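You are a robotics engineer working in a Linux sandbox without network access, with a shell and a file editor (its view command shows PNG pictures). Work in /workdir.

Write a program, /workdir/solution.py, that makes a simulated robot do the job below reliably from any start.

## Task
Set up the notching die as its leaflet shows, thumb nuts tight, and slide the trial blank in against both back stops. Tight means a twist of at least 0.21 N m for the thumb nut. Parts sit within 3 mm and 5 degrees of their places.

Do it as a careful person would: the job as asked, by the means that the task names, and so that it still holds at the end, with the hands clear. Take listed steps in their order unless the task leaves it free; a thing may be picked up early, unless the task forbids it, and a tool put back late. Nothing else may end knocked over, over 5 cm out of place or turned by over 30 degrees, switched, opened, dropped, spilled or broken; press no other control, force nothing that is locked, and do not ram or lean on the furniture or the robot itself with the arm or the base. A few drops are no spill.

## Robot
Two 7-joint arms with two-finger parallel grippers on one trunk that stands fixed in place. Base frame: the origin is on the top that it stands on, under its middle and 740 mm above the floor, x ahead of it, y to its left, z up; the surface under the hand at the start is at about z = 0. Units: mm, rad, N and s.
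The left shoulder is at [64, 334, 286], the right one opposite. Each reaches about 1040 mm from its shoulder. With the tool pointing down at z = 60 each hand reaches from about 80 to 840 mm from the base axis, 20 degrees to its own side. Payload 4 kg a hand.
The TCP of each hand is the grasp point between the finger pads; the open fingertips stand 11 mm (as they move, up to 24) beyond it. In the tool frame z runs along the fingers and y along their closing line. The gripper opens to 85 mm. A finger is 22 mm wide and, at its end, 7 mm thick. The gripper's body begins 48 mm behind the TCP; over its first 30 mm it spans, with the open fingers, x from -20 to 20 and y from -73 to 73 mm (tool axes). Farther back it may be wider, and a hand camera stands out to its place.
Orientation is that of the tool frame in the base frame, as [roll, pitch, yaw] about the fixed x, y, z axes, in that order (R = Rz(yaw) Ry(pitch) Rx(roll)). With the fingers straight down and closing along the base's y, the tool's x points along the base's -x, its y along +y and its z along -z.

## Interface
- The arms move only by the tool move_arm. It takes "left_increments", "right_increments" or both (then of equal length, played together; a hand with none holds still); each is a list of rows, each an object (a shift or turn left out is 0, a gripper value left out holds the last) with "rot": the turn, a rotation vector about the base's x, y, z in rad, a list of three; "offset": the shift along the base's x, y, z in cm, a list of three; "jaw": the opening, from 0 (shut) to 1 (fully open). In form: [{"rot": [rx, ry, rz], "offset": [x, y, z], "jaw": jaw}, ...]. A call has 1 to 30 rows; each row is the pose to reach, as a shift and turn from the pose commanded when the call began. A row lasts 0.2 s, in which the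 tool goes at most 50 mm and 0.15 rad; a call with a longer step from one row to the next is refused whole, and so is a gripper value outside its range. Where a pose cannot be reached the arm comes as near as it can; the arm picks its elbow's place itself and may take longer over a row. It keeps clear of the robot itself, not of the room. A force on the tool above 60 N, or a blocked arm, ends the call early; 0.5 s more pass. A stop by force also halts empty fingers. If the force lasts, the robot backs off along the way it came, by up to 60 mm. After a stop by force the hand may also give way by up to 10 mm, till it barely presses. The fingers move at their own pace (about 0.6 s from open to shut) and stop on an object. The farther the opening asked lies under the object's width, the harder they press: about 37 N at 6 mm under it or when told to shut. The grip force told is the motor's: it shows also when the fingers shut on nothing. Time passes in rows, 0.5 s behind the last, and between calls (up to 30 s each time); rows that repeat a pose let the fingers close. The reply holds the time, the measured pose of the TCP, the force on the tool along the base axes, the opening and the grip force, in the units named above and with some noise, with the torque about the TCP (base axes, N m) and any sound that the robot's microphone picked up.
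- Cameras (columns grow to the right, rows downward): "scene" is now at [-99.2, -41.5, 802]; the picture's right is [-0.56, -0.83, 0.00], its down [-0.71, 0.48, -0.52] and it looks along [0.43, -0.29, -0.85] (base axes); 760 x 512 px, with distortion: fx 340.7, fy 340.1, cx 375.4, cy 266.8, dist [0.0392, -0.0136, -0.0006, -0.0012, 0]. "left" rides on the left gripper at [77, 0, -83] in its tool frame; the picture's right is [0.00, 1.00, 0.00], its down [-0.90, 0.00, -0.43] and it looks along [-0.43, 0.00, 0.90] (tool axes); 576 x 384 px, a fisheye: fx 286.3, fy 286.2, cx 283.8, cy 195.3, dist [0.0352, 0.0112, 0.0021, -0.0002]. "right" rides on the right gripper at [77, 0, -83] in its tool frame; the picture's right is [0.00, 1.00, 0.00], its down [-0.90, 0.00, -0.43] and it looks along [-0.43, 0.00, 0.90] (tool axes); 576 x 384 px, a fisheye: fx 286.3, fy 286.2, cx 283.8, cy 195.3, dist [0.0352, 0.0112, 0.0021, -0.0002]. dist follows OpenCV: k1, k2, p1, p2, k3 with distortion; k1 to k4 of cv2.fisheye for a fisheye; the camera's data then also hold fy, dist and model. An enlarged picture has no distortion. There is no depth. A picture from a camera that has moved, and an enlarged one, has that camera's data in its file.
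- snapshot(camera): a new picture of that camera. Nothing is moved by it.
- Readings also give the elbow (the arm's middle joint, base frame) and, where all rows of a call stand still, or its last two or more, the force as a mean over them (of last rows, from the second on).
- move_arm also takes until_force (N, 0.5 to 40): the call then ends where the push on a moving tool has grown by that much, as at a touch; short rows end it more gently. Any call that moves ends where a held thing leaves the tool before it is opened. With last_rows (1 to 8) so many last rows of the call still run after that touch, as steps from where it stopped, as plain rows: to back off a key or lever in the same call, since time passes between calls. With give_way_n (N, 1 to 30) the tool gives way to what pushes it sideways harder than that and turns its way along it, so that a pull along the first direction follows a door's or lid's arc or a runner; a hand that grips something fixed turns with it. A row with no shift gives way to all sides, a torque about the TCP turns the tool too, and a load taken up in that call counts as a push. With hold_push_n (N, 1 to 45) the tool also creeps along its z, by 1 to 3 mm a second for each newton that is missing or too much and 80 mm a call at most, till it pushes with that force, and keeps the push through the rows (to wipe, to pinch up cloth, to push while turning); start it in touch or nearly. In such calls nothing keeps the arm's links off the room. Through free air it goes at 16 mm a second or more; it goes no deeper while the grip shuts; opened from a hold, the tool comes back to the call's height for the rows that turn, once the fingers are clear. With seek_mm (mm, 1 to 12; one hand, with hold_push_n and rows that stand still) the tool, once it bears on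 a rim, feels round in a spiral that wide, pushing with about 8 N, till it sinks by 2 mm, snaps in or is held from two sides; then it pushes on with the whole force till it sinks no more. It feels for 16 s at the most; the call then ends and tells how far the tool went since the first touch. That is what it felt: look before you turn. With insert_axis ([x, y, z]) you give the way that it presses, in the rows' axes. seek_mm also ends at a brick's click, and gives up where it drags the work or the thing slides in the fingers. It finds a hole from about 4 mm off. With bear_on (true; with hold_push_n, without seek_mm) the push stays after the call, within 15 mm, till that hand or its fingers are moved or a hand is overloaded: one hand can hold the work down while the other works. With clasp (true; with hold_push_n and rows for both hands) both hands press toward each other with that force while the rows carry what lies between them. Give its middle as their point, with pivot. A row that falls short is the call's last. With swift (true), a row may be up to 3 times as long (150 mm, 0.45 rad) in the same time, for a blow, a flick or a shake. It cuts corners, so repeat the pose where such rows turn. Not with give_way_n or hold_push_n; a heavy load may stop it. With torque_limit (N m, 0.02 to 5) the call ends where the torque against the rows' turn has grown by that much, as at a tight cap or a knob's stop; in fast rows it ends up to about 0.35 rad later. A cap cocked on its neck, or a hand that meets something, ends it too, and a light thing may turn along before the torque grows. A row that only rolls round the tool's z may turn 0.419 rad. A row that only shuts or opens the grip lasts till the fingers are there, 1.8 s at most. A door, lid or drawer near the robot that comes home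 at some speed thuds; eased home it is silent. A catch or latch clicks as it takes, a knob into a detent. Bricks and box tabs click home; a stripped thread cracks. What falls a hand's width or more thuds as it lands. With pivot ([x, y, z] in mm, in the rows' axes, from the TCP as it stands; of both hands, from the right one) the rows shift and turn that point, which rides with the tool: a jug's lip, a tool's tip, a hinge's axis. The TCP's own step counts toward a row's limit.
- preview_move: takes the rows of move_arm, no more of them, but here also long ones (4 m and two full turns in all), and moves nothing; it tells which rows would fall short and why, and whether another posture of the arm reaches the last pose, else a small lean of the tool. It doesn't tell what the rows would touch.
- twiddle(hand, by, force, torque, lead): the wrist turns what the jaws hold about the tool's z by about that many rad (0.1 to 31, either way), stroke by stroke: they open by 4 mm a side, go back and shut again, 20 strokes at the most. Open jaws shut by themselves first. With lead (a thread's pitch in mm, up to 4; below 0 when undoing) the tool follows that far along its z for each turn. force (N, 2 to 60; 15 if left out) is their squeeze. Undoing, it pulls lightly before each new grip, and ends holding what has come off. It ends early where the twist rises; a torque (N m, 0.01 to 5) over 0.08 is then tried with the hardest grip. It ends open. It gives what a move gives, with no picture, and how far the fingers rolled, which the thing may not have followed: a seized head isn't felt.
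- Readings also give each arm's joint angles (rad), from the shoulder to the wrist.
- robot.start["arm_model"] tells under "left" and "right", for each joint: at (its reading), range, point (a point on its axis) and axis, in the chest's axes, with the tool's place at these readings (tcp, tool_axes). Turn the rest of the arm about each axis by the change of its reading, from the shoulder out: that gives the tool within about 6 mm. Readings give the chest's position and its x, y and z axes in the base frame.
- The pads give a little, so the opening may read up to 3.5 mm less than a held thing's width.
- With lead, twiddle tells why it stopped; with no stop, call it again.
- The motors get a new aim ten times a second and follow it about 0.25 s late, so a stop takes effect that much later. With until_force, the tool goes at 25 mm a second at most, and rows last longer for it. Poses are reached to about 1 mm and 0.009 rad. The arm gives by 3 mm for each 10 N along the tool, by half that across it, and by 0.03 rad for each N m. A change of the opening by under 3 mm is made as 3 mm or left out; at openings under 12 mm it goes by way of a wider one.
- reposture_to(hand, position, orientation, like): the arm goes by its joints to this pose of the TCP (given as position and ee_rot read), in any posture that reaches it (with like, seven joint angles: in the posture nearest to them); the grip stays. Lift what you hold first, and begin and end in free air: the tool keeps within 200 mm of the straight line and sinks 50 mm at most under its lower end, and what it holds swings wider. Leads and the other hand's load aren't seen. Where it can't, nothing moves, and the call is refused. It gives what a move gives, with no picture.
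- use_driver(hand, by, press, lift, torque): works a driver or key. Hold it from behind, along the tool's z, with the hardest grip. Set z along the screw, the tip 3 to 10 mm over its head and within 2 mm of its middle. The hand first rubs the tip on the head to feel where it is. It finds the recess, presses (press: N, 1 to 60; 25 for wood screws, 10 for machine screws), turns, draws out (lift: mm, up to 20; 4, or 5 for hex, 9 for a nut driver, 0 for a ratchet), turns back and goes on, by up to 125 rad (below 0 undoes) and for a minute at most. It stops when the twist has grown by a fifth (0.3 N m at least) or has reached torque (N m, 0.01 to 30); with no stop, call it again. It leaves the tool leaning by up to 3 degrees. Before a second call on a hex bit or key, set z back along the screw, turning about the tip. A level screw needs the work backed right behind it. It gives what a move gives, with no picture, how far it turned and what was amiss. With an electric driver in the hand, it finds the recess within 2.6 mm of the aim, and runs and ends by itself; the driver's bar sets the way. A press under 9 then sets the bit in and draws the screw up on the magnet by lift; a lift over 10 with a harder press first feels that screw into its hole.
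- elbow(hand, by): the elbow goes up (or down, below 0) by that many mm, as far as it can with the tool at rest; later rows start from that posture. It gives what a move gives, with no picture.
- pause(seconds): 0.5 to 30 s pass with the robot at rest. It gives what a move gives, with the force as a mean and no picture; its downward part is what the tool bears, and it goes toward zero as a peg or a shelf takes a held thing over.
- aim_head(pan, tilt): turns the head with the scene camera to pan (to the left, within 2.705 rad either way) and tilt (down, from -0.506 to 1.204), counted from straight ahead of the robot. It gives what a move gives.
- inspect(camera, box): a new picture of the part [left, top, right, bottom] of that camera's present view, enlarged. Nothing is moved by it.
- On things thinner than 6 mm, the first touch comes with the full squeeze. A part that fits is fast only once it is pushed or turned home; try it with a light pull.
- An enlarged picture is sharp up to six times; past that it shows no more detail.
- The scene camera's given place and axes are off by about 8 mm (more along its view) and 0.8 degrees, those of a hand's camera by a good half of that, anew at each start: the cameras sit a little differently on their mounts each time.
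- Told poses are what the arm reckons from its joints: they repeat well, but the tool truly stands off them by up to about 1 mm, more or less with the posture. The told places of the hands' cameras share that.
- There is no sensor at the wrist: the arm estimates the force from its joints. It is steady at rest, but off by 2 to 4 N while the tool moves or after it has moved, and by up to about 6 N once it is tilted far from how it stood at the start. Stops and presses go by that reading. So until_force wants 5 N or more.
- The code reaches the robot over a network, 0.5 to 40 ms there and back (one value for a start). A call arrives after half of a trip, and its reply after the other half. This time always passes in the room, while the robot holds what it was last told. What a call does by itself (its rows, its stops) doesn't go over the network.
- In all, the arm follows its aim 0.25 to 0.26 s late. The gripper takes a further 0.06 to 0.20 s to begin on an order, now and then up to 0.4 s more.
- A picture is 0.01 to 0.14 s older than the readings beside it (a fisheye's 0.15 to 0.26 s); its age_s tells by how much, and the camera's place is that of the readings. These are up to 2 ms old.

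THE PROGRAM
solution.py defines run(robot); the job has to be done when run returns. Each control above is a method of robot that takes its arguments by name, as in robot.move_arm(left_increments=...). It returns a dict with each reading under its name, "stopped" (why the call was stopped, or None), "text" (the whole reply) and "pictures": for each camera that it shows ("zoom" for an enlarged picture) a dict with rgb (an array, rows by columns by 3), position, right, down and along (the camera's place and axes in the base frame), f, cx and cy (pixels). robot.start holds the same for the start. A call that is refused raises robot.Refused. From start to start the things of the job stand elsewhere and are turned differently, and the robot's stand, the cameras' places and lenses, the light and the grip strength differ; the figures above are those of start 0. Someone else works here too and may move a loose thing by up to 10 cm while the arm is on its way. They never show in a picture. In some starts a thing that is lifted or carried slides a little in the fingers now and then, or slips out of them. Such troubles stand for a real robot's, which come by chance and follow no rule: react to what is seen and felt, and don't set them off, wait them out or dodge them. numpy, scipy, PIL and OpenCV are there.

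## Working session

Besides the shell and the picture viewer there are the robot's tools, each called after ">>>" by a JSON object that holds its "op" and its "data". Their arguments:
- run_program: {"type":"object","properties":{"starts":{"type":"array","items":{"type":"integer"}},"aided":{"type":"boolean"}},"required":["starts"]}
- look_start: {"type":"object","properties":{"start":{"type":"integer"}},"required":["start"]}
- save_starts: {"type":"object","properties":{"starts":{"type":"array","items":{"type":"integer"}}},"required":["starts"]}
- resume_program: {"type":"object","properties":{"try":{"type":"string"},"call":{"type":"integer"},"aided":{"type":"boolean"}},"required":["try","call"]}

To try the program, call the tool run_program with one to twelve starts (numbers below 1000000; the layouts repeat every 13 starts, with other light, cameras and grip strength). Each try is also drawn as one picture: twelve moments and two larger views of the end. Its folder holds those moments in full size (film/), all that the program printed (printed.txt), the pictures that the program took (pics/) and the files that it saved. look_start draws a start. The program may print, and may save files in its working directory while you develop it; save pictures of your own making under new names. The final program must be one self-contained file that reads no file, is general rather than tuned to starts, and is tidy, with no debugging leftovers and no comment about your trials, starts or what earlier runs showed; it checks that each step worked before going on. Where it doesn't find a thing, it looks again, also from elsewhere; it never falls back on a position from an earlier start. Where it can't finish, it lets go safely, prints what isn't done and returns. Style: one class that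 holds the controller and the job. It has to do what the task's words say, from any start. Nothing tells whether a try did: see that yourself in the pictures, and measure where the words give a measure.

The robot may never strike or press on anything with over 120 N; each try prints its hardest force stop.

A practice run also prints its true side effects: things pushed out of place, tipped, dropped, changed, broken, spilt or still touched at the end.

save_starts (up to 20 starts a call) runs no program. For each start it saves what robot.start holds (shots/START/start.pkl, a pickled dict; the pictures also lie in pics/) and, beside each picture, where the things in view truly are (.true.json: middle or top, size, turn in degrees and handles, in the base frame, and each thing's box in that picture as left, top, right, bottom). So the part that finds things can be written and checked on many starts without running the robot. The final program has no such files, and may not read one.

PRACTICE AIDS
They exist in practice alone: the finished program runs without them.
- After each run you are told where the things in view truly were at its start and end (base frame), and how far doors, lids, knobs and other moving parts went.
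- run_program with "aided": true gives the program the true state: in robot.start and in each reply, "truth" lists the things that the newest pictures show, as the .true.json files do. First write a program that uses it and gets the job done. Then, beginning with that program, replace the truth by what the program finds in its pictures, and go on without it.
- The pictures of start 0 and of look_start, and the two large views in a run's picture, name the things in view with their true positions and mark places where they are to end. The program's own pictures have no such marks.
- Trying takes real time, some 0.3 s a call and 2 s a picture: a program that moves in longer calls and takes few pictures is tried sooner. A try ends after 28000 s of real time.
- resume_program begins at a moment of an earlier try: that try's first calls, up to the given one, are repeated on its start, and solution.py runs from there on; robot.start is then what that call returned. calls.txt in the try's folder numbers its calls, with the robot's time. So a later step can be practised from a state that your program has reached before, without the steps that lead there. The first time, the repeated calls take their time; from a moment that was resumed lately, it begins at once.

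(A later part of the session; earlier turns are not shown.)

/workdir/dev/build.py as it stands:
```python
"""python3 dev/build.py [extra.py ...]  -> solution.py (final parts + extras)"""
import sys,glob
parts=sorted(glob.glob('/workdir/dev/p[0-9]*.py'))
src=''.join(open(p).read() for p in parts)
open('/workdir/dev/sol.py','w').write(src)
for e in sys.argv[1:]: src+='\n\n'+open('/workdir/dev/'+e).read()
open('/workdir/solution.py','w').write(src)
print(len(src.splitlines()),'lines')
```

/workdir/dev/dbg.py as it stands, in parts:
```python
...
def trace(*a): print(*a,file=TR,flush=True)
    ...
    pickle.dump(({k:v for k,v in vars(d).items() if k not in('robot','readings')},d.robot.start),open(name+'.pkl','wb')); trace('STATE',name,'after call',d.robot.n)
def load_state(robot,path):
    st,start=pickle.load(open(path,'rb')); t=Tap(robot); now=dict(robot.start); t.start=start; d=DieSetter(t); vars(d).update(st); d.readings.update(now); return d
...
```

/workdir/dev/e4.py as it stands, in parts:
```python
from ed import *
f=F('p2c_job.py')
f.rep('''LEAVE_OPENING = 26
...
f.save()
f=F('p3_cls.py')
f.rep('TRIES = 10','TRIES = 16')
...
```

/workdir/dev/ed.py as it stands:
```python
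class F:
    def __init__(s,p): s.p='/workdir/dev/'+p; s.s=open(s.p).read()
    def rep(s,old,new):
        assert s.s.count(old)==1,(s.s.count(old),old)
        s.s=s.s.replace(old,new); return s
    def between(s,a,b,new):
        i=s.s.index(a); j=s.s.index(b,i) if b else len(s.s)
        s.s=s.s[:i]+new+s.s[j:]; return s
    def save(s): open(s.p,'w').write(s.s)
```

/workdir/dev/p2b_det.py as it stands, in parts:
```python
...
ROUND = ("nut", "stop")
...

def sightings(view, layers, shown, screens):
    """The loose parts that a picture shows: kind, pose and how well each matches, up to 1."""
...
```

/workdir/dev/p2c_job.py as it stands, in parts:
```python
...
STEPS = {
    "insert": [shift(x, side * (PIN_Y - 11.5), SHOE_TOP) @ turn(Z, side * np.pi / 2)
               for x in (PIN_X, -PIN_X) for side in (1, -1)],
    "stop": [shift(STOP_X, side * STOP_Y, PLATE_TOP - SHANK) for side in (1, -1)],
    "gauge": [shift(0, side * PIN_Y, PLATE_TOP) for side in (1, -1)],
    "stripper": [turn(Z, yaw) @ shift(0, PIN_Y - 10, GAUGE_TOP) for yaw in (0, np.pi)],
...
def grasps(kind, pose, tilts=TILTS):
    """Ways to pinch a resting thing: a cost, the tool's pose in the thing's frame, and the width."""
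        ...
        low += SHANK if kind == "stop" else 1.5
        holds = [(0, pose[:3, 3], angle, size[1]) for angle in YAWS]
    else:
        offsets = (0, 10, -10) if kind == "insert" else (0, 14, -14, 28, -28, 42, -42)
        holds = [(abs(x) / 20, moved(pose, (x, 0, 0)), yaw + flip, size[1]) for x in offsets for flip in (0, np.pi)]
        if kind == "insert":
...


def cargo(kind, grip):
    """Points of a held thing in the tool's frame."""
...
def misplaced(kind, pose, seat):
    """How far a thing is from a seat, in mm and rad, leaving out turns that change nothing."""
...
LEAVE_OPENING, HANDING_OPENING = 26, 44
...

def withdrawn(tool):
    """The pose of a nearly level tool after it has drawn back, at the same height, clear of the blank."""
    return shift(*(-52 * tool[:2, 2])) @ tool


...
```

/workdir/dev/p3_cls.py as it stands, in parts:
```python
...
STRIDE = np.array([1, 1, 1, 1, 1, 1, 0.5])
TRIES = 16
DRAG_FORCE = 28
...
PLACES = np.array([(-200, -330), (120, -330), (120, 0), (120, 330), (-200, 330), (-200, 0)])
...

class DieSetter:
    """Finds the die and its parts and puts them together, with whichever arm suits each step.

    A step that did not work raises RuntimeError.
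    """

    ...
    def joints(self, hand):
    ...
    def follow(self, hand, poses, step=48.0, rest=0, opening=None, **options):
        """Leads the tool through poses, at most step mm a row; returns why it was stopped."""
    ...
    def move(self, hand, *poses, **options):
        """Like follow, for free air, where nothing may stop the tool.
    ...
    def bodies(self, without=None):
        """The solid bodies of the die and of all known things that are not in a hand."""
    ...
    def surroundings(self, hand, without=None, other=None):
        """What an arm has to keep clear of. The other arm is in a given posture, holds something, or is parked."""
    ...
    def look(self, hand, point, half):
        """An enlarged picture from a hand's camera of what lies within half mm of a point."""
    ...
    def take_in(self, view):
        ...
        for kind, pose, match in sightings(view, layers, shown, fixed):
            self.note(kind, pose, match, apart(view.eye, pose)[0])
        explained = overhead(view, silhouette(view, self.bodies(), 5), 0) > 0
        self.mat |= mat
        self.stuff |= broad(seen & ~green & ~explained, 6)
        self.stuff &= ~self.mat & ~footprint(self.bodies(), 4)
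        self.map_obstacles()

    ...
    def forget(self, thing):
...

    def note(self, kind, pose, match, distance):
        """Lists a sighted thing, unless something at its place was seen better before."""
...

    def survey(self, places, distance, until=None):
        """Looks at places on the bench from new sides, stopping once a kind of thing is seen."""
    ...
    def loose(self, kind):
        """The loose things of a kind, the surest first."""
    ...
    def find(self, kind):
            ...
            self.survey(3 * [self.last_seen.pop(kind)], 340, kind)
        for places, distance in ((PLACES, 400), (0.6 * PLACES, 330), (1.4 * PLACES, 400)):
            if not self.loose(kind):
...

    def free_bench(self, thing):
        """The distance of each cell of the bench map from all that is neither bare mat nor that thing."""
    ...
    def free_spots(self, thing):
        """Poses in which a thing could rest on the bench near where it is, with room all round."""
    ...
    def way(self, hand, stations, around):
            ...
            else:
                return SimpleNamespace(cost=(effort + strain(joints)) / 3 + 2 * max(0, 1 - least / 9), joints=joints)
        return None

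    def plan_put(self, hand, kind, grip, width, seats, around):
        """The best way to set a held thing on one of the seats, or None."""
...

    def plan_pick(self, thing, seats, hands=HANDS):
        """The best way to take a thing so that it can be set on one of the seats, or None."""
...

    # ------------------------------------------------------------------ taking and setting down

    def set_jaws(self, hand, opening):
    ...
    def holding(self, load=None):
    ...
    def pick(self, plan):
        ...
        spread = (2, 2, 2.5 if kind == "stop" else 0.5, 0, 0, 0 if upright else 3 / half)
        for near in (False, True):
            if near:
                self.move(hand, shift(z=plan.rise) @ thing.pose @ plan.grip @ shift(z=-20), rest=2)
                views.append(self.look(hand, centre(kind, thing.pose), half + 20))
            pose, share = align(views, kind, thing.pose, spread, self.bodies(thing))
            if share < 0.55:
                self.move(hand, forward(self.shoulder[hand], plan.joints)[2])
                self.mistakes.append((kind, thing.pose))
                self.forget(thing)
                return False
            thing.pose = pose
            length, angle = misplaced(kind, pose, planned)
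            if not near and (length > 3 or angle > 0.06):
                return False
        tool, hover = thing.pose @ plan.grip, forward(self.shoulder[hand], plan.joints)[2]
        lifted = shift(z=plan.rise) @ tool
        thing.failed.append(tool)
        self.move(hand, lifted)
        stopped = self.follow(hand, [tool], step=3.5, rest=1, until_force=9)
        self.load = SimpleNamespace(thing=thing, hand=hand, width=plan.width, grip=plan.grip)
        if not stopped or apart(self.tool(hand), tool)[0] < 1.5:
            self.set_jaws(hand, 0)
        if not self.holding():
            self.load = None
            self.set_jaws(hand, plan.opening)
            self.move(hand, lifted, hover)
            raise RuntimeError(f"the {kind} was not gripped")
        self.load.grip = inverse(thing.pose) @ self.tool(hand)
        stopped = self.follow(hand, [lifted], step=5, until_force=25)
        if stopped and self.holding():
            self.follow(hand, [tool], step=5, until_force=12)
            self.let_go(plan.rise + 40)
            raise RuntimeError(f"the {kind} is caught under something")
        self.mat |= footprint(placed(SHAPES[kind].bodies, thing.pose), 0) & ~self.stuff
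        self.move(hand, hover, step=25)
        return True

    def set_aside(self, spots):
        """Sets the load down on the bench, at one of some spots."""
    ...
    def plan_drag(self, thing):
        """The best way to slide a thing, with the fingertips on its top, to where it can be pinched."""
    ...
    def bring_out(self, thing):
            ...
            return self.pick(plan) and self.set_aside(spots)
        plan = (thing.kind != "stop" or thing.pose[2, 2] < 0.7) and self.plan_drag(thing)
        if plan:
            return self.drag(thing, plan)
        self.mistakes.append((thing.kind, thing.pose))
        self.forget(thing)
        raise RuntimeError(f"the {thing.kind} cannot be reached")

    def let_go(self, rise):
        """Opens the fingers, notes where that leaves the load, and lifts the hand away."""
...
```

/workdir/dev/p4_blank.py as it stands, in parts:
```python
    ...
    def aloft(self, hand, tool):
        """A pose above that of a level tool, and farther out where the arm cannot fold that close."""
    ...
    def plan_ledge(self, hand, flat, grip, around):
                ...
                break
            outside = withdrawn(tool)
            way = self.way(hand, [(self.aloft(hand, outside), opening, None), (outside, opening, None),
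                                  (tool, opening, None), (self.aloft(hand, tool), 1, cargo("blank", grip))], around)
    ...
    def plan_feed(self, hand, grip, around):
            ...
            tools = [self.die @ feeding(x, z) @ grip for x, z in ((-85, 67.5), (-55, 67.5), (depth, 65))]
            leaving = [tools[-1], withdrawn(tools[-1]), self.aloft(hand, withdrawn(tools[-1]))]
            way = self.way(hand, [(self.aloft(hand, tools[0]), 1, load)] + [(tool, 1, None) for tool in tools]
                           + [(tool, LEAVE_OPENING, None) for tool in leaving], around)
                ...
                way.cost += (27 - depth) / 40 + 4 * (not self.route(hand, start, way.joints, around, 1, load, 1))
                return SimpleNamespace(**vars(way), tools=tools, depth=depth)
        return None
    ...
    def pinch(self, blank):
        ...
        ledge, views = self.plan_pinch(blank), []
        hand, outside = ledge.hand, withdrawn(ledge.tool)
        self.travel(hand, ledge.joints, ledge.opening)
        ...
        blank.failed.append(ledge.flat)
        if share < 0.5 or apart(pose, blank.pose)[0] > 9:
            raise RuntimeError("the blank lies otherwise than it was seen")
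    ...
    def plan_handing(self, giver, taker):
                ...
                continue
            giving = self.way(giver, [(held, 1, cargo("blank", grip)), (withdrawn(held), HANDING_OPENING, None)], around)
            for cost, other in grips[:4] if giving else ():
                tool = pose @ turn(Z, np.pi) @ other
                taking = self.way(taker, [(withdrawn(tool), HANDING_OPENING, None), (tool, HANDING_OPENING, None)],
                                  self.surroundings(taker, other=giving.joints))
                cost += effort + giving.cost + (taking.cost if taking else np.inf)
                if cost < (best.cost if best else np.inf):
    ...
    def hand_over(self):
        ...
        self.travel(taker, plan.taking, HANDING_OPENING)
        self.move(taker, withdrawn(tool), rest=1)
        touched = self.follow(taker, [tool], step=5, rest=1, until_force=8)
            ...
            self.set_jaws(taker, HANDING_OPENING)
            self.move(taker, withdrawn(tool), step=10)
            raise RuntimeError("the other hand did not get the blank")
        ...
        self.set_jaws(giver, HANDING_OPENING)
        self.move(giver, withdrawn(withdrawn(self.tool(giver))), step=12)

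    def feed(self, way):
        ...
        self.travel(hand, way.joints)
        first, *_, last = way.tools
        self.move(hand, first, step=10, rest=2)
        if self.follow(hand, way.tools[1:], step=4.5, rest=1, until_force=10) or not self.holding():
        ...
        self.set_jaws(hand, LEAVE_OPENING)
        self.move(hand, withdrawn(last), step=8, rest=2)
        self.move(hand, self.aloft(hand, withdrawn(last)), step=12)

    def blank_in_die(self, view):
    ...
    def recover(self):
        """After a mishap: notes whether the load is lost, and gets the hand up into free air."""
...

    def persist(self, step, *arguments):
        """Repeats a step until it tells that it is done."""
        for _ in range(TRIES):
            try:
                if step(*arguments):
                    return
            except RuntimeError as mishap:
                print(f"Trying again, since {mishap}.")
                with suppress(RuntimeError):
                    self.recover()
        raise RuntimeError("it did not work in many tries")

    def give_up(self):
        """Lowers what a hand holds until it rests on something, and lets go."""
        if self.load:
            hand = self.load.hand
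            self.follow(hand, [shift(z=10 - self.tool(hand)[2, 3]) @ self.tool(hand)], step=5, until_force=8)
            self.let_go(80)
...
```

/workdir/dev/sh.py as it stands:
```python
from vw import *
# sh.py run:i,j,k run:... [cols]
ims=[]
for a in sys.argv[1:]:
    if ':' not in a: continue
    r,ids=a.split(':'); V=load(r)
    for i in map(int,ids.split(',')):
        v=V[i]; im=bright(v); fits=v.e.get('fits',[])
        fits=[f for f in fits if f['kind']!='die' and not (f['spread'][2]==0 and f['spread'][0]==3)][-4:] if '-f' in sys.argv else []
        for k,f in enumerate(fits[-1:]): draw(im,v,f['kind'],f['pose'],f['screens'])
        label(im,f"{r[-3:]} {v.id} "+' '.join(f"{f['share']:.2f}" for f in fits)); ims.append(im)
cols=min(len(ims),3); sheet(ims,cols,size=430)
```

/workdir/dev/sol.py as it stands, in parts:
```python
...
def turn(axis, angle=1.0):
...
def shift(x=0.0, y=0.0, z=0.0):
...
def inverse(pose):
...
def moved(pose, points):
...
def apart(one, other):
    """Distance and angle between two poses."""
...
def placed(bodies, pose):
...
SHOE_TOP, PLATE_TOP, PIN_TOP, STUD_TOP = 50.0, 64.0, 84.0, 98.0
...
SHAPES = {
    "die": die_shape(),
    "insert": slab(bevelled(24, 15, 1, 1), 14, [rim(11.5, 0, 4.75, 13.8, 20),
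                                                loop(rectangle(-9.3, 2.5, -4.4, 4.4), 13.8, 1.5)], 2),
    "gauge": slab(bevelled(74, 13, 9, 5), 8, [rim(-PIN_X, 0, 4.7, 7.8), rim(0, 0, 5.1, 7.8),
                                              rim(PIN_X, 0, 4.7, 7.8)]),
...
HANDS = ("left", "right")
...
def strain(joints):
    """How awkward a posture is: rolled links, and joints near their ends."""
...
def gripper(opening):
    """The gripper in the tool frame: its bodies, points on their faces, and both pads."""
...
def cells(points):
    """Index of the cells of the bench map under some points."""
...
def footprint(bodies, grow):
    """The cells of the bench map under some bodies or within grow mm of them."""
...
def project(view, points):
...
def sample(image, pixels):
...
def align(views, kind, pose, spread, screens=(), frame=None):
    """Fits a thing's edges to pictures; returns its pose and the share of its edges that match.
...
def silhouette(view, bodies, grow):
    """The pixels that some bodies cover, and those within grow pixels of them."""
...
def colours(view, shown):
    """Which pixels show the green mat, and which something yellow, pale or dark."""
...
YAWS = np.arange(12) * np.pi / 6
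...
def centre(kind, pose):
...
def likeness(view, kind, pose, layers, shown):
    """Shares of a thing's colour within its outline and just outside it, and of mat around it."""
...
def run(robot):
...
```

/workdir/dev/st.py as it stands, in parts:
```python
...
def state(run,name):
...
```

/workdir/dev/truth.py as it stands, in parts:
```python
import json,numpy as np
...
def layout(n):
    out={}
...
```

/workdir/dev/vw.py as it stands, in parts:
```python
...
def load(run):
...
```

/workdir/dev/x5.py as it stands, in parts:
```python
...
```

```bash
cd /workdir/dev; cat > t26.py <<'E'
from vw import *
import sol
rows=[]
for r in sys.argv[1:]:
    V=load(r); die=[v.e['die'] for v in V if v.e['die'] is not None][0]
    for v in V:
        fs=[f for f in v.e.get('fits',[]) if f['kind']=='stop' and f['spread'][2]==0 and f['spread'][0]==3]
        if not fs: continue
        fixed=fs[0]['screens']; shown=~silhouette(v,v.screens,4)&~silhouette(v,fixed,2); layers=colours(v,shown)
        for k in range(0,len(fs),8):
            f=max(fs[k:k+8],key=lambda f:f['share']); w,b,m=likeness(v,'stop',f['pose'],layers,shown)
            match=f['share']*min(1,w/0.62)*(1-1.5*b)
            if match<0.55: continue
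            c=centre('stop',f['pose']); px=project(v,c); s=int(24*v.f/apart(v.eye,f['pose'])[0])
            im=draw(bright(v),v,'stop',f['pose'],fixed) if 0 else bright(v)
            crop=cv2.getRectSubPix(im,(2*s,2*s),tuple(map(float,px)))
            rows.append(dict(run=r,view=v.id,pos=c-die[:3,3],share=f['share'],w=w,b=b,m=m,match=match,d=apart(v.eye,f['pose'])[0],crop=crop,pose=f['pose'],mm=v.f/apart(v.eye,f['pose'])[0]))
    del V
pickle.dump(rows,open(f'/tmp/stops_{sys.argv[1][-3:]}.pkl','wb'))
E
(python3 t26.py 016_start130 016_start132 016_start133 & python3 t26.py 016_start134 016_start135 016_start137; wait); cat > t27.py <<'E'
from vw import *
rows=[r for f in glob.glob('/tmp/stops_*.pkl') for r in pickle.load(open(f,'rb'))]
F=[r for r in rows if r['pos'][1]>430]; T=[r for r in rows if r['pos'][1]<=430]
print(len(F),len(T))
F.sort(key=lambda r:-r['match']); T.sort(key=lambda r:r['match'])
for n,G in (('F',F),('T',T)):
    for k in ('share','w','b','match','d','mm'): print(n,k,np.percentile([r[k] for r in G],[0,10,50,90,100]).round(2))
ims=[]
for r in F[:16]+T[:16]+T[-8:]:
    im=cv2.resize(r['crop'],(150,150),interpolation=cv2.INTER_CUBIC); cv2.putText(im,f"{r['share']:.2f} {r['w']:.2f} {r['b']:.2f}",(2,12),0,0.45,(0,255,255),1); cv2.putText(im,f"{r['d']:.0f} {'L' if r['pose'][2,2]<.5 else 'U'}",(2,144),0,0.45,(0,255,255),1); ims.append(im)
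sheet(ims,8,150)
E
python3 t27.py
```

```text
74 72
F share [0.68 0.71 0.78 0.95 1.  ]
F w [0.47 0.69 0.81 0.89 0.95]
F b [0.01 0.04 0.09 0.18 0.25]
F match [0.56 0.58 0.64 0.77 0.91]
F d [169.74 243.18 425.9  518.76 606.45]
F mm [0.52 0.68 0.78 2.56 3.09]
T share [0.82 0.92 0.98 1.   1.  ]
T w [0.36 0.56 0.78 0.88 0.93]
T b [0.   0.   0.   0.06 0.26]
T match [0.56 0.68 0.97 1.   1.  ]
T d [221.3  238.47 446.25 602.56 742.47]
T mm [0.48 0.58 0.82 2.55 2.67]
```

View /workdir/dev/m.png

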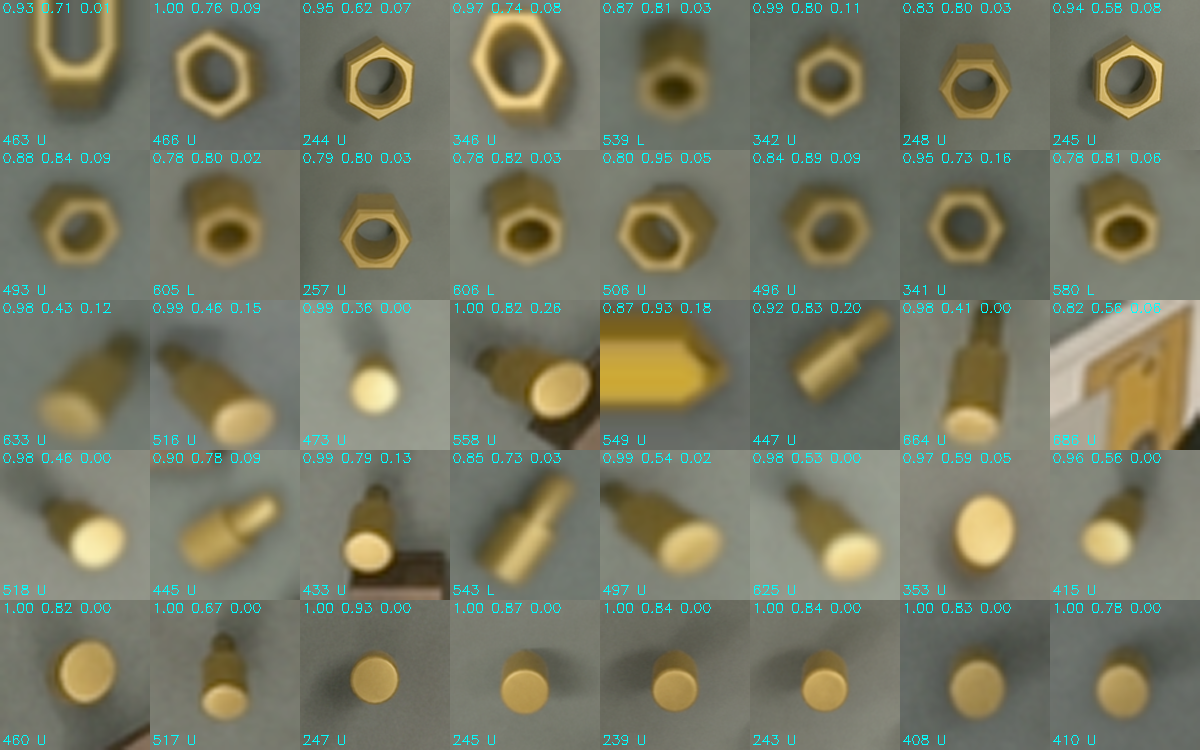

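```bash
cd /workdir/dev; cat > t28.py <<'E'
from vw import *
rows=[r for f in glob.glob('/tmp/stops_*.pkl') for r in pickle.load(open(f,'rb'))]
def hollow(r):
    rgb=255*(cv2.resize(r['crop'],(48,48),interpolation=cv2.INTER_AREA if r['mm']>1 else cv2.INTER_LINEAR)/255.)**(1/.7)
    rgb=cv2.GaussianBlur(rgb,(0,0),0.7)
    w=(rgb[...,0]-rgb[...,2])[6:-6,6:-6]; lo=np.median(w); w=(w-lo)/(w.max()-lo)
    return sum((ndimage.binary_fill_holes(w>t)&(w<=t)).sum() for t in np.arange(0.1,1,0.1))*0.1
F=[hollow(r) for r in rows if r['pos'][1]>430]; T=[hollow(r) for r in rows if r['pos'][1]<=430]
print(np.sort(F).round()); print(np.sort(T).round(1)[-15:])
E
python3 t28.py
```

```text
[  0.   0.   0.   0.   3.   3.   5.   5.  10.  15.  16.  17.  19.  20.
  21.  22.  24.  26.  30.  30.  31.  31.  32.  32.  32.  33.  33.  33.
  35.  38.  39.  40.  43.  44.  44.  45.  45.  46.  47.  49.  50.  50.
  56.  58.  60.  61.  62.  63.  65.  65.  68.  72.  73.  74.  75.  75.
  75.  76.  81.  82.  85.  86.  89.  90.  93.  93. 108. 111. 115. 115.
 118. 160. 165. 186.]
[0.  0.  0.  0.  0.  0.  0.  0.  0.  0.  0.  0.  0.  0.2 0.3]
```

```bash
cd /workdir/dev; cat ../runs/016_start134/printed.txt | head -12; grep -n ">> \|<< " ../runs/016_start134/trace.txt | sed -n '22,62p' | cut -c1-170; python3 - <<'E'
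import sys; sys.path.insert(0,'/workdir/dev')
from truth import *
for n in range(13): print(n,[(t['centre'],t['tilt']) for t in layout(n) if t['name'] in('back stop',)], [t['centre'] for t in layout(n) if 'hold' in t['name'] or 'block' in t['name']])
E
```

```text
Trying again, since the right hand did not get through: it fell short.
Trying again, since the stop cannot be reached.
Trying again, since the stop was not gripped.
Stopped, since it did not work in many tries. Not done: setting the stops, setting the gauges, setting the strippers, setting the nuts, tightening the nuts, sliding the blank in.
153:>> check_seat insert [389.0, 74.5, 48.4] yaw -90.1 tilt 0.2 left 
156:<< check_seat [57.0, -95.2, 49.3] yaw -90.0 tilt 0.0
157:>> find insert
158:<< find [([200.0, 361.0, 0.0], 0.97)]
159:>> pick insert [200.0, 361.4, 0.0] yaw -22.0 tilt 0.0 right cost 6.25 tilt 0
160:>> calibrate right 
178:<< calibrate ('[332.4, 169.4, 0.0] yaw 0.0 tilt 0.0', [2.8, -5.7, 4.3, -12.5, -6.4, 1.6])
179:<< pick False
180:>> find insert
181:<< find [([200.0, 361.0, 0.0], 0.97)]
182:>> pick insert [200.0, 361.4, 0.0] yaw -22.0 tilt 0.0 right cost 3.61 tilt 0
195:<< pick True
196:>> put 
211:>> check_seat insert [274.3, 266.9, 49.9] yaw 90.0 tilt 0.5 right 
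214:<< check_seat [-56.8, 95.3, 49.7] yaw 90.2 tilt 0.1
216:>> find stop
217:<< find [([243.0, 19.0, 0.0], 1.0), ([236.0, -205.0, 0.0], 0.96), ([237.0, 676.0, 5.0], 0.73), ([221.0, 631.0, 7.0], 0.71)]
218:>> pick stop [236.5, -204.7, 0.0] yaw 0.0 tilt 0.0 right cost 2.02 tilt 15
231:<< pick True
232:>> put 
259:>> check_seat stop [398.8, 129.9, 51.6] yaw 29.8 tilt 0.2 right 
262:<< check_seat [67.2, -39.8, 50.2] yaw 30.0 tilt 0.1
263:>> find stop
264:<< find [([243.0, 19.0, 0.0], 1.0), ([237.0, 676.0, 5.0], 0.73), ([221.0, 631.0, 7.0], 0.71)]
265:>> pick stop [242.9, 18.6, 0.0] yaw 0.0 tilt 0.0 right cost 3.26 tilt 0
275:<< FAIL pick the right hand did not get through: it fell short
276:>> recover
278:>> find stop
279:<< find [([244.0, 20.0, -0.0], 0.97), ([237.0, 676.0, 5.0], 0.73), ([221.0, 631.0, 7.0], 0.71)]
280:>> bring_out stop [244.4, 20.3, -0.2] yaw 0.0 tilt 0.0
281:<< FAIL bring_out the stop cannot be reached
282:>> recover
284:>> find stop
285:<< find [([237.0, 676.0, 5.0], 0.73), ([221.0, 631.0, 7.0], 0.71)]
286:>> pick stop [236.9, 676.0, 5.0] yaw 0.0 tilt 0.0 left cost 2.86 tilt 0
299:<< pick False
300:>> find stop
301:<< find [([239.0, 625.0, 0.0], 0.77)]
302:>> pick stop [238.8, 624.6, 0.0] yaw 0.0 tilt 0.0 left cost 1.62 tilt 0
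311:<< pick False
312:>> find stop
0 [([286.0, -801.0, 15.0], 0), ([468.0, -963.0, 15.0], 0)] []
1 [([173.0, -43.0, 15.0], 0), ([149.0, -210.0, 15.0], 0)] [[291.0, -165.0, 9.0]]
2 [([237.0, -31.0, 15.0], 0), ([376.0, -252.0, 15.0], 0)] [[291.0, -165.0, 9.0]]
3 [([282.0, -820.0, 15.0], 0), ([283.0, -873.0, 15.0], 0)] [[241.0, -915.0, 9.0]]
4 [([243.0, 21.0, 15.0], 0), ([236.0, -205.0, 15.0], 0)] [[291.0, -165.0, 9.0]]
5 [([212.0, -742.0, 15.0], 0), ([104.0, -900.0, 15.0], 0)] []
6 [([175.0, -3.0, 15.0], 0), ([217.0, -91.0, 15.0], 0)] [[291.0, -165.0, 9.0]]
7 [([223.0, -787.0, 7.0], 90), ([79.0, -822.0, 15.0], 0)] [[272.0, -824.0, 9.0]]
8 [([278.0, -54.0, 7.0], 90), ([330.0, -147.0, 15.0], 0)] [[250.0, -104.0, 9.0]]
9 [([192.0, -91.0, 15.0], 0), ([410.0, -262.0, 15.0], 0)] [[291.0, -165.0, 9.0]]
10 [([201.0, -87.0, 15.0], 0), ([268.0, -283.0, 15.0], 0)] [[291.0, -165.0, 9.0]]
11 [([225.0, -777.0, 20.0], 0), ([317.0, -873.0, 15.0], 0)] [[237.0, -796.0, 9.0]]
12 [([172.0, -141.0, 20.0], 0), ([447.0, -200.0, 15.0], 0)] [[166.0, -162.0, 9.0]]
```

```bash
cd /workdir/dev; sed -n '265,277p' ../runs/016_start134/trace.txt | cut -c1-200; python3 - <<'E'
import re,subprocess
t=open('/workdir/runs/016_start134/trace.txt').read().splitlines()[264:277]
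ids=[re.search(r'view (\d+)',l).group(1) for l in t if 'view' in l]
subprocess.run(['python3','sh.py','016_start134:'+','.join(ids),'-f'])
E
```

```text
>> pick stop [242.9, 18.6, 0.0] yaw 0.0 tilt 0.0 right cost 3.26 tilt 0
#171 t=348.6 reposture_to r n=0 p=[243.4, 19.1, 143.8] F=[0.4, 2.5, 0.5] o=23.7 q=[1.1, 0.41, 0.02, 1.93, -0.01, 0.81, -0.55]   
#172 t=349.5 move_arm r n=2 p=[243.6, 17.7, 142.8] F=[1.0, 1.5, -0.5] o=32.6 q=[1.09, 0.41, 0.02, 1.94, -0.02, 0.79, -0.55]   
#173 inspect
  view 47 right eye [314.  54. 220.]
#174 t=351.8 move_arm r n=4 p=[244.0, 21.5, 78.4] F=[0.2, -0.5, 0.2] o=32.6 q=[1.1, 0.54, 0.02, 1.99, -0.01, 0.61, -0.55]   
#175 inspect
  view 48 right eye [314.  59. 155.]
#176 t=352.6 move_arm r n=1 p=[240.4, 27.2, 66.9] F=[-12.5, 5.9, 18.0] o=35.5 q=[1.09, 0.57, -0.0, 2.0, -0.02, 0.56, -0.53]   
#177 t=353.8 move_arm r n=1 p=[239.4, 16.8, 54.9] F=[-19.1, 3.3, 15.1] o=34.8 q=[1.09, 0.59, 0.01, 2.01, -0.02, 0.55, -0.55]   
<< FAIL pick the right hand did not get through: it fell short
>> recover
#178 t=355.9 move_arm r n=8 p=[245.3, 13.3, 74.0] F=[0.5, 0.2, 3.4] o=32.6 q=[1.09, 0.56, 0.02, 1.99, -0.01, 0.62, -0.55] stopped in row 5 (right hand): the force on the tool changed by as much as was
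```

View /workdir/dev/m.png

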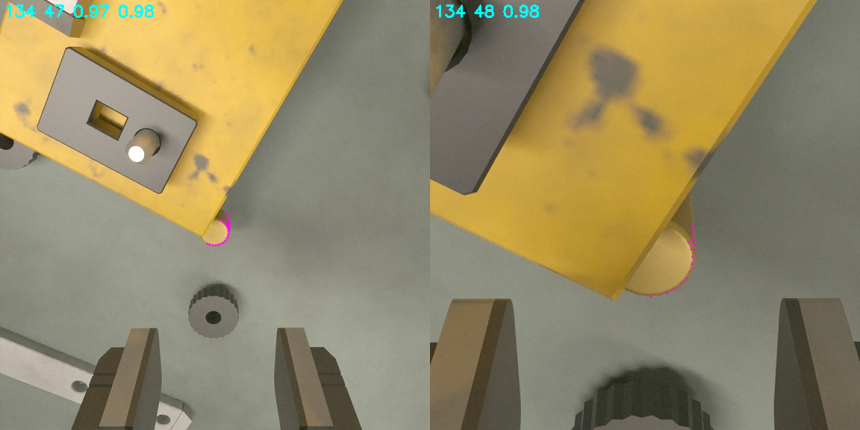

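```bash
cd /workdir/dev; cat > e5.py <<'E'
from ed import *
f=F('p2b_det.py')
f.rep('''def sightings(view''','''def hollow(view, point):
    """Whether a bright yellow ring with a dull middle shows near a point, as on a brass nut."""
    across = np.dstack(np.meshgrid(*2 * [np.arange(-18, 19)]))
    patch = np.exp(sample(view.image, project(view, point + across @ view.eye[:3, :2].T)))
    warmth = patch[..., 0] - patch[..., 2]
    levels = np.linspace(np.median(warmth), warmth.max(), 11)[1:-1]
    pits = sum(ndimage.binary_fill_holes(warmth > level) & (warmth <= level) for level in levels)
    return pits[6:-6, 6:-6].sum() > 20


def sightings(view''')
f.save()
f=F('p2c_job.py')
f.rep('''def withdrawn(tool):
    """The pose of a nearly level tool after it has drawn back, at the same height, clear of the blank."""
    return shift(*(-52 * tool[:2, 2])) @ tool
''','''def withdrawn(tool, grip):
    """The pose of a nearly level tool after it has drawn back, at the same height, clear of the blank."""
    for length in range(44, 200, 8):
        points = moved(grip @ shift(z=-length), gripper(HANDING_OPENING).points)
        if (abs(points[:, :2]) - SHAPES["blank"].size[:2] / 2).max(1).min() > 16:
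            break
    return shift(*(-length * tool[:2, 2])) @ tool
''')
f.save()
f=F('p4_blank.py')
f.rep('''            outside = withdrawn(tool)
''','''            outside = withdrawn(tool, grip)
''')
f.rep('''            leaving = [tools[-1], withdrawn(tools[-1]), self.aloft(hand, withdrawn(tools[-1]))]
''','''            outside = withdrawn(tools[-1], grip)
            leaving = [tools[-1], outside, self.aloft(hand, outside)]
''')
f.rep("tools=tools, depth=depth)","tools=tools, outside=outside, depth=depth)")
f.rep("hand, outside = ledge.hand, withdrawn(ledge.tool)","hand, outside = ledge.hand, withdrawn(ledge.tool, ledge.grip)")
f.rep("if share < 0.5 or apart(pose, blank.pose)[0] > 9:","if share < 0.8 or apart(pose, blank.pose)[0] > 9:")
f.rep('''            giving = self.way(giver, [(held, 1, cargo("blank", grip)), (withdrawn(held), HANDING_OPENING, None)], around)
''','''            stations = [(held, 1, cargo("blank", grip)), (withdrawn(held, grip), HANDING_OPENING, None)]
            giving = self.way(giver, stations, around)
''')
f.rep('''                taking = self.way(taker, [(withdrawn(tool), HANDING_OPENING, None), (tool, HANDING_OPENING, None)],
                                  self.surroundings(taker, other=giving.joints))
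''','''                stations = [(withdrawn(tool, other), HANDING_OPENING, None), (tool, HANDING_OPENING, None)]
                taking = self.way(taker, stations, self.surroundings(taker, other=giving.joints))
''')
f.rep("self.move(taker, withdrawn(tool), rest=1)","self.move(taker, withdrawn(tool, plan.grip), rest=1)")
f.rep("self.move(taker, withdrawn(tool), step=10)","self.move(taker, withdrawn(tool, plan.grip), step=10)")
f.rep("self.move(giver, withdrawn(withdrawn(self.tool(giver))), step=12)","self.move(giver, withdrawn(self.tool(giver), load.grip), step=10)")
f.rep('''        first, *_, last = way.tools
''','''        first = way.tools[0]
''')
f.rep('''        self.move(hand, withdrawn(last), step=8, rest=2)
        self.move(hand, self.aloft(hand, withdrawn(last)), step=12)
''','''        self.move(hand, way.outside, step=8, rest=2)
        self.move(hand, self.aloft(hand, way.outside), step=12)
''')
f.between('    def persist(self','    def give_up(self','''    def persist(self, step, *arguments):
        """Repeats a step until it tells that it is done."""
        mishaps = 0
        for _ in range(ROUNDS):
            try:
                if step(*arguments):
                    return
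            except RuntimeError as mishap:
                mishaps += 1
                with suppress(RuntimeError):
                    self.recover()
                if mishaps == TRIES or isinstance(mishap, Lost):
                    raise
                print(f"Trying again, since {mishap}.")
        raise RuntimeError("it did not work in many tries")

''')
f.save()
f=F('p3_cls.py')
f.rep('TRIES = 16','ROUNDS, TRIES = 24, 8')
f.rep('''

class DieSetter:''','''
Lost = type("Lost", (RuntimeError,), {})


class DieSetter:''')
f.rep('''    A step that did not work raises RuntimeError.
''','''    A step that did not work raises RuntimeError; Lost means that trying again will not help.
''')
f.rep('''            self.note(kind, pose, match, apart(view.eye, pose)[0])
''','''            self.note(kind, pose, match, apart(view.eye, pose)[0])
        for thing in self.loose("stop"):
            if seen[cells(thing.pose[:3, 3])] and hollow(view, centre("stop", thing.pose)):
                self.dismiss(thing)
''')
f.rep('''    def note(self''','''    def dismiss(self, thing):
        """Strikes off something that was taken for a part by mistake."""
        self.things = [other for other in self.things if other is not thing]
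        self.mistakes.append((thing.kind, thing.pose))

    def note(self''')
f.between('''        for places, distance in ((PLACES, 400)''','''    def free_bench''','''        for places, distance in ((PLACES, 400), (0.6 * PLACES, 330), (1.4 * PLACES, 400), (PLACES[::-1] * 0.8, 330)):
            if not self.loose(kind):
                self.survey(self.die[:2, 3] + places, distance, kind)
            if not self.loose(kind):
                self.mistakes.clear()
        if not self.loose(kind):
            raise Lost(f"no {kind} was found")
        return self.loose(kind)

''')
f.rep('''                return SimpleNamespace(cost=(effort + strain(joints)) / 3 + 2 * max(0, 1 - least / 9), joints=joints)
''','''                cost = (effort + strain(joints)) / 3 + 2 * max(0, 1 - least / 9)
                return SimpleNamespace(cost=cost, joints=joints, gap=least)
''')
f.between('''    def plan_pick(self''','''    # ------------------------------------------------------------------ taking and''','''    def ways_out(self, thing, tool):
        """Paths, each with its cost, on which a tool can take a thing up; the empty tool comes the same way.

        A thing that lies by the shoe may first have to be drawn out sideways.
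        """
        form = SHAPES[thing.kind]
        outline = moved(inverse(self.die) @ thing.pose, form.edges[:, :3])
        beside = (abs(outline[:, :2]) < (120, 175)).all(1).any()
        rise = 20 + (30 * beside if thing.pose[2, 3] < 20 else max(0, STUD_TOP - 14 - thing.pose[2, 3]))
        outward = tool[:2, 0] / np.linalg.norm(tool[:2, 0])
        outward *= np.sign(outward @ (thing.pose - self.die)[:2, 3])
        for length in (0, 14, 30, 55) if beside and thing.pose[2, 3] < 20 else (0,):
            drawn = shift(*(length * outward), 0.8 * (length > 0)) @ tool
            lifted = shift(z=rise) @ drawn
            yield length / 60, [tool, drawn, lifted, lifted @ shift(z=-85)]

    def plan_pick(self, thing, seats):
        """The best way to take a thing so that it can be set on one of the seats, or None."""
        best, kind, puts = None, thing.kind, {}
        around = {hand: self.surroundings(hand, thing) for hand in HANDS}
        for (cost, grip, width), hand in product(grasps(kind, thing.pose), HANDS):
            tool, load, ways = thing.pose @ grip, cargo(kind, grip), []
            cost += 1.2 * (hand != self.active) + 1.2 * (hand not in self.mount)
            cost += 3 * sum(sum(np.divide(apart(tool, failed), (15, 0.3))) < 1 for failed in thing.failed)
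            limit = best.cost if best else np.inf
            for (effort, path), (extra, spare) in product(self.ways_out(thing, tool), ((0, 18), (0.7, 8))):
                if cost + effort + extra >= min([limit] + [way.cost for way in ways]):
                    continue
                _, drawn, lifted, hover = path
                stations = [hover, lifted @ shift(z=-40), lifted @ shift(z=-15), lifted, (lifted + drawn) / 2, drawn]
                opening = int(width + spare)
                way = self.way(hand, [(pose, opening, load) for pose in stations[:-1]]
                               + [(drawn, opening, None), (tool, opening, None)], around[hand])
                if way:
                    way.cost += cost + effort + extra + 3 * max(0, 1 - way.gap / 4)
                    ways.append(SimpleNamespace(**vars(way), thing=thing, hand=hand, grip=grip, width=width,
                                                opening=opening, path=path))
            way = min(ways, key=lambda way: way.cost, default=None)
            if way is None or way.cost >= limit:
                continue
            key = hand, *(grip[2].round(2) if kind in ROUND else grip.round(2).flat)
            if key not in puts:
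                puts[key] = self.plan_put(hand, kind, grip, width, seats, around[hand])
            way.cost += (puts[key].cost if puts[key] else np.inf) + 0.08 * abs(way.joints - self.joints(hand)).max()
            best = way if way.cost < limit else best
        return best

''')
f.between('''        for near in (False, True):
            if near:
                self.move(hand, shift(z=plan.rise)''','''    def set_aside(self''','''        for near in (False, True):
            tool, drawn, lifted, hover = thing.pose @ inverse(planned) @ plan.path
            if near:
                self.move(hand, lifted @ shift(z=-20), rest=2)
                views.append(self.look(hand, centre(kind, thing.pose), half + 20))
            pose, share = align(views, kind, thing.pose, spread, self.bodies(thing))
            if share < 0.55:
                self.move(hand, hover)
                self.dismiss(thing)
                return False
            thing.pose = pose
            length, angle = misplaced(kind, pose, planned)
            if not near and (length > np.clip(plan.gap - 1.5, 1.2, 3) or angle > 0.06):
                return False
        tool, drawn, lifted, hover = thing.pose @ inverse(planned) @ plan.path
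        thing.failed.append(tool)
        self.move(hand, lifted)
        stopped = self.follow(hand, [drawn, tool], step=3.5, rest=1, until_force=9)
        self.load = SimpleNamespace(thing=thing, hand=hand, width=plan.width, grip=plan.grip)
        if not stopped or apart(self.tool(hand), tool)[0] < 1.5:
            self.set_jaws(hand, 0)
        if not self.holding():
            self.load = None
            self.set_jaws(hand, plan.opening)
            self.move(hand, shift(*drawn[:2, 3] - self.tool(hand)[:2, 3]) @ self.tool(hand), lifted, hover, step=15)
            raise RuntimeError(f"the {kind} was not gripped")
        self.load.grip = inverse(thing.pose) @ self.tool(hand)
        stopped = self.follow(hand, [drawn, lifted], step=5, until_force=25)
        if stopped and self.holding():
            self.follow(hand, [drawn], step=5, until_force=12)
            self.let_go(70)
            raise RuntimeError(f"the {kind} is caught under something")
        self.mat |= footprint(placed(SHAPES[kind].bodies, thing.pose), 0) & ~self.stuff
        self.move(hand, hover, step=25)
        return True

''')
f.rep('''        self.mistakes.append((thing.kind, thing.pose))
        self.forget(thing)
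        raise RuntimeError(f"the {thing.kind} cannot be reached")''','''        self.dismiss(thing)
        raise RuntimeError(f"the {thing.kind} cannot be reached")''')
f.rep('''        plan = (thing.kind != "stop" or thing.pose[2, 2] < 0.7) and self.plan_drag(thing)''','''        plan = (thing.kind != "stop" or thing.pose[2, 2] < 0.7) and self.plan_drag(thing)''')
f.save()
E
python3 e5.py && python3 build.py; cat > t29.py <<'E'
from st import *
d=state('016_start134','stop'); d.refused={h:[] for h in HANDS}
print([(t.kind,np.round(t.pose[:3,3]).astype(int).tolist()) for t in d.things if t.loose])
d.loose('stop')[0].pose=shift(244.4,20.5)
for kind in ('stop','gauge','stripper','nut'):
    seats=[d.die@s for s in STEPS[kind]]
    for th in d.loose(kind)[:2]:
        t=time.time(); p=d.plan_pick(th,seats); tag='seat'
        if p is None: p=d.plan_pick(th,d.free_spots(th)); tag='aside'
        print(kind,np.round(th.pose[:3,3]),p and (tag,p.hand,round(float(p.cost),1),'gap',round(float(p.gap),1),'tilt',round(np.degrees(np.arccos(-p.path[0][2,2]))),'out',round(apart(*p.path[:2])[0]),p.opening),round(time.time()-t),'s')
E
python3 t29.py
```

```text
1917 lines
[('stripper', [388, -94, 0]), ('stripper', [451, 359, 0]), ('gauge', [104, 39, 0]), ('nut', [233, 123, 0]), ('nut', [195, -7, 0]), ('blank', [290, 444, 40]), ('stop', [236, -205, 0]), ('stop', [243, 19, 0]), ('gauge', [618, 502, 0]), ('stop', [237, 676, 5]), ('stop', [221, 631, 7])]
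stop [244.  20.   0.] ('seat', 'right', 3.0, 'gap', 4.4, 'tilt', 0, 'out', 14, 32) 16 s
stop [ 236. -205.    0.] ('seat', 'right', 2.1, 'gap', 20.6, 'tilt', 15, 'out', 0, 32) 6 s
gauge [618. 502.   0.] ('seat', 'left', 1.6, 'gap', 28.0, 'tilt', 0, 'out', 0, 44) 0 s
gauge [104.  39.   0.] ('seat', 'right', 2.2, 'gap', 4.8, 'tilt', 28, 'out', 0, 44) 2 s
stripper [388. -94.   0.] ('seat', 'right', 0.2, 'gap', 33.4, 'tilt', 0, 'out', 0, 64) 0 s
stripper [451. 359.   0.] ('seat', 'left', 1.8, 'gap', 8.7, 'tilt', 15, 'out', 0, 64) 1 s
nut [233. 123.   0.] ('seat', 'right', 0.4, 'gap', 8.5, 'tilt', 0, 'out', 14, 45) 2 s
nut [195.  -7.   0.] ('seat', 'right', 0.1, 'gap', 27.7, 'tilt', 0, 'out', 0, 45) 1 s
```

```bash
cd /workdir/dev; python3 - <<'E'
from ed import *
f=F('p3_cls.py')
f.rep('''                               + [(drawn, opening, None), (tool, opening, None)], around[hand])''','''                               + [(drawn, opening, None), (tool, int(width), None), (tool, opening, None)], around[hand])''')
f.save()
f=F('dbg.py')
f.rep("""def load_state(robot,path):""","""def load_state(robot,path,drop=('blank',)):""")
f.save()
E
python3 build.py; python3 t29.py | tail -8 | head -1;  python3 t13.py 2 3 7; python3 build.py dbg.py x5.py
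```

```text
1917 lines
stop [244.  20.   0.] None 33 s
2 left [-42, 27]@-68r1 c7.1 15s | to right [-34, 0]@0r-1 c6.1 at [299, 71, 171] -113 1s | to left [-34, -14]@0r1 c3.1 at [400, 182, 170] 90 10s | feed 27 c1.0
3 left [-31, 75]@-30r1 c6.4 10s | to right [-34, 14]@0r-1 c2.9 at [387, -188, 170] -120 8s | feed 27 c0.8
7 right [-34, -66]@23r-1 c4.8 13s | feed 3 c2.1
1988 lines
```

```bash
cd /workdir/dev; python3 - <<'E'
from ed import *
f=F('p2c_job.py')
f.rep('''        holds = [(0, pose[:3, 3], angle, size[1]) for angle in YAWS]
''','''        holds = [(0, pose[:3, 3], angle, size[1]) for angle in YAWS]
        holds += [(0.9, moved(pose @ turn(Z, angle - yaw), (x, 0, 0)), angle, size[1])
                  for angle, x in product(np.r_[YAWS, YAWS + np.pi / 12], (6, -6))]
''')
f.save()
f=F('p3_cls.py')
f.between('''            limit = best.cost if best else np.inf
            for (effort''','''            way = min(ways, key''','''            limit, shut = best.cost if best else np.inf, (tool, int(width), None)
            if cost >= limit or not self.way(hand, [(tool, int(width + 8), None), shut], around[hand]):
                continue
            for (effort, path), (extra, spare) in product(self.ways_out(thing, tool), ((0, 18), (0.7, 8))):
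                if cost + effort + extra >= min([limit] + [way.cost for way in ways]):
                    continue
                (_, drawn, lifted, hover), opening = path, int(width + spare)
                aloft = [hover, lifted @ shift(z=-40), lifted @ shift(z=-15), lifted, (lifted + drawn) / 2]
                way = self.way(hand, [(pose, opening, load) for pose in aloft]
                               + [(drawn, opening, None), (tool, opening, None), shut], around[hand])
                if way:
                    way.cost += cost + effort + extra + 3 * max(0, 1 - way.gap / 4)
                    ways.append(SimpleNamespace(**vars(way), thing=thing, hand=hand, grip=grip, width=width,
                                                opening=opening, path=path))
''')
f.rep('''            key = hand, *(grip[2].round(2) if kind in ROUND else grip.round(2).flat)''','''            key = hand, *(inverse(grip)[:, 2:] if kind in ROUND else grip).round(2).flat''')
f.save()
E
python3 build.py; python3 t29.py | tail -8
```

```text
1920 lines
stop [244.  20.   0.] ('seat', 'right', 3.8, 'gap', 5.0, 'tilt', 0, 'out', 14, 32) 24 s
stop [ 236. -205.    0.] ('seat', 'right', 2.1, 'gap', 20.6, 'tilt', 15, 'out', 0, 32) 17 s
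gauge [618. 502.   0.] ('seat', 'left', 1.6, 'gap', 28.0, 'tilt', 0, 'out', 0, 44) 0 s
gauge [104.  39.   0.] ('seat', 'right', 2.2, 'gap', 4.8, 'tilt', 28, 'out', 0, 44) 2 s
stripper [388. -94.   0.] ('seat', 'right', 0.2, 'gap', 33.4, 'tilt', 0, 'out', 0, 64) 0 s
stripper [451. 359.   0.] ('seat', 'left', 1.8, 'gap', 8.7, 'tilt', 15, 'out', 0, 64) 1 s
nut [233. 123.   0.] ('seat', 'right', 1.2, 'gap', 6.4, 'tilt', 15, 'out', 14, 45) 8 s
nut [195.  -7.   0.] ('seat', 'right', 0.1, 'gap', 27.7, 'tilt', 0, 'out', 0, 45) 1 s
```

```bash
cd /workdir/dev; python3 build.py dbg.py
```

```text
1988 lines
```

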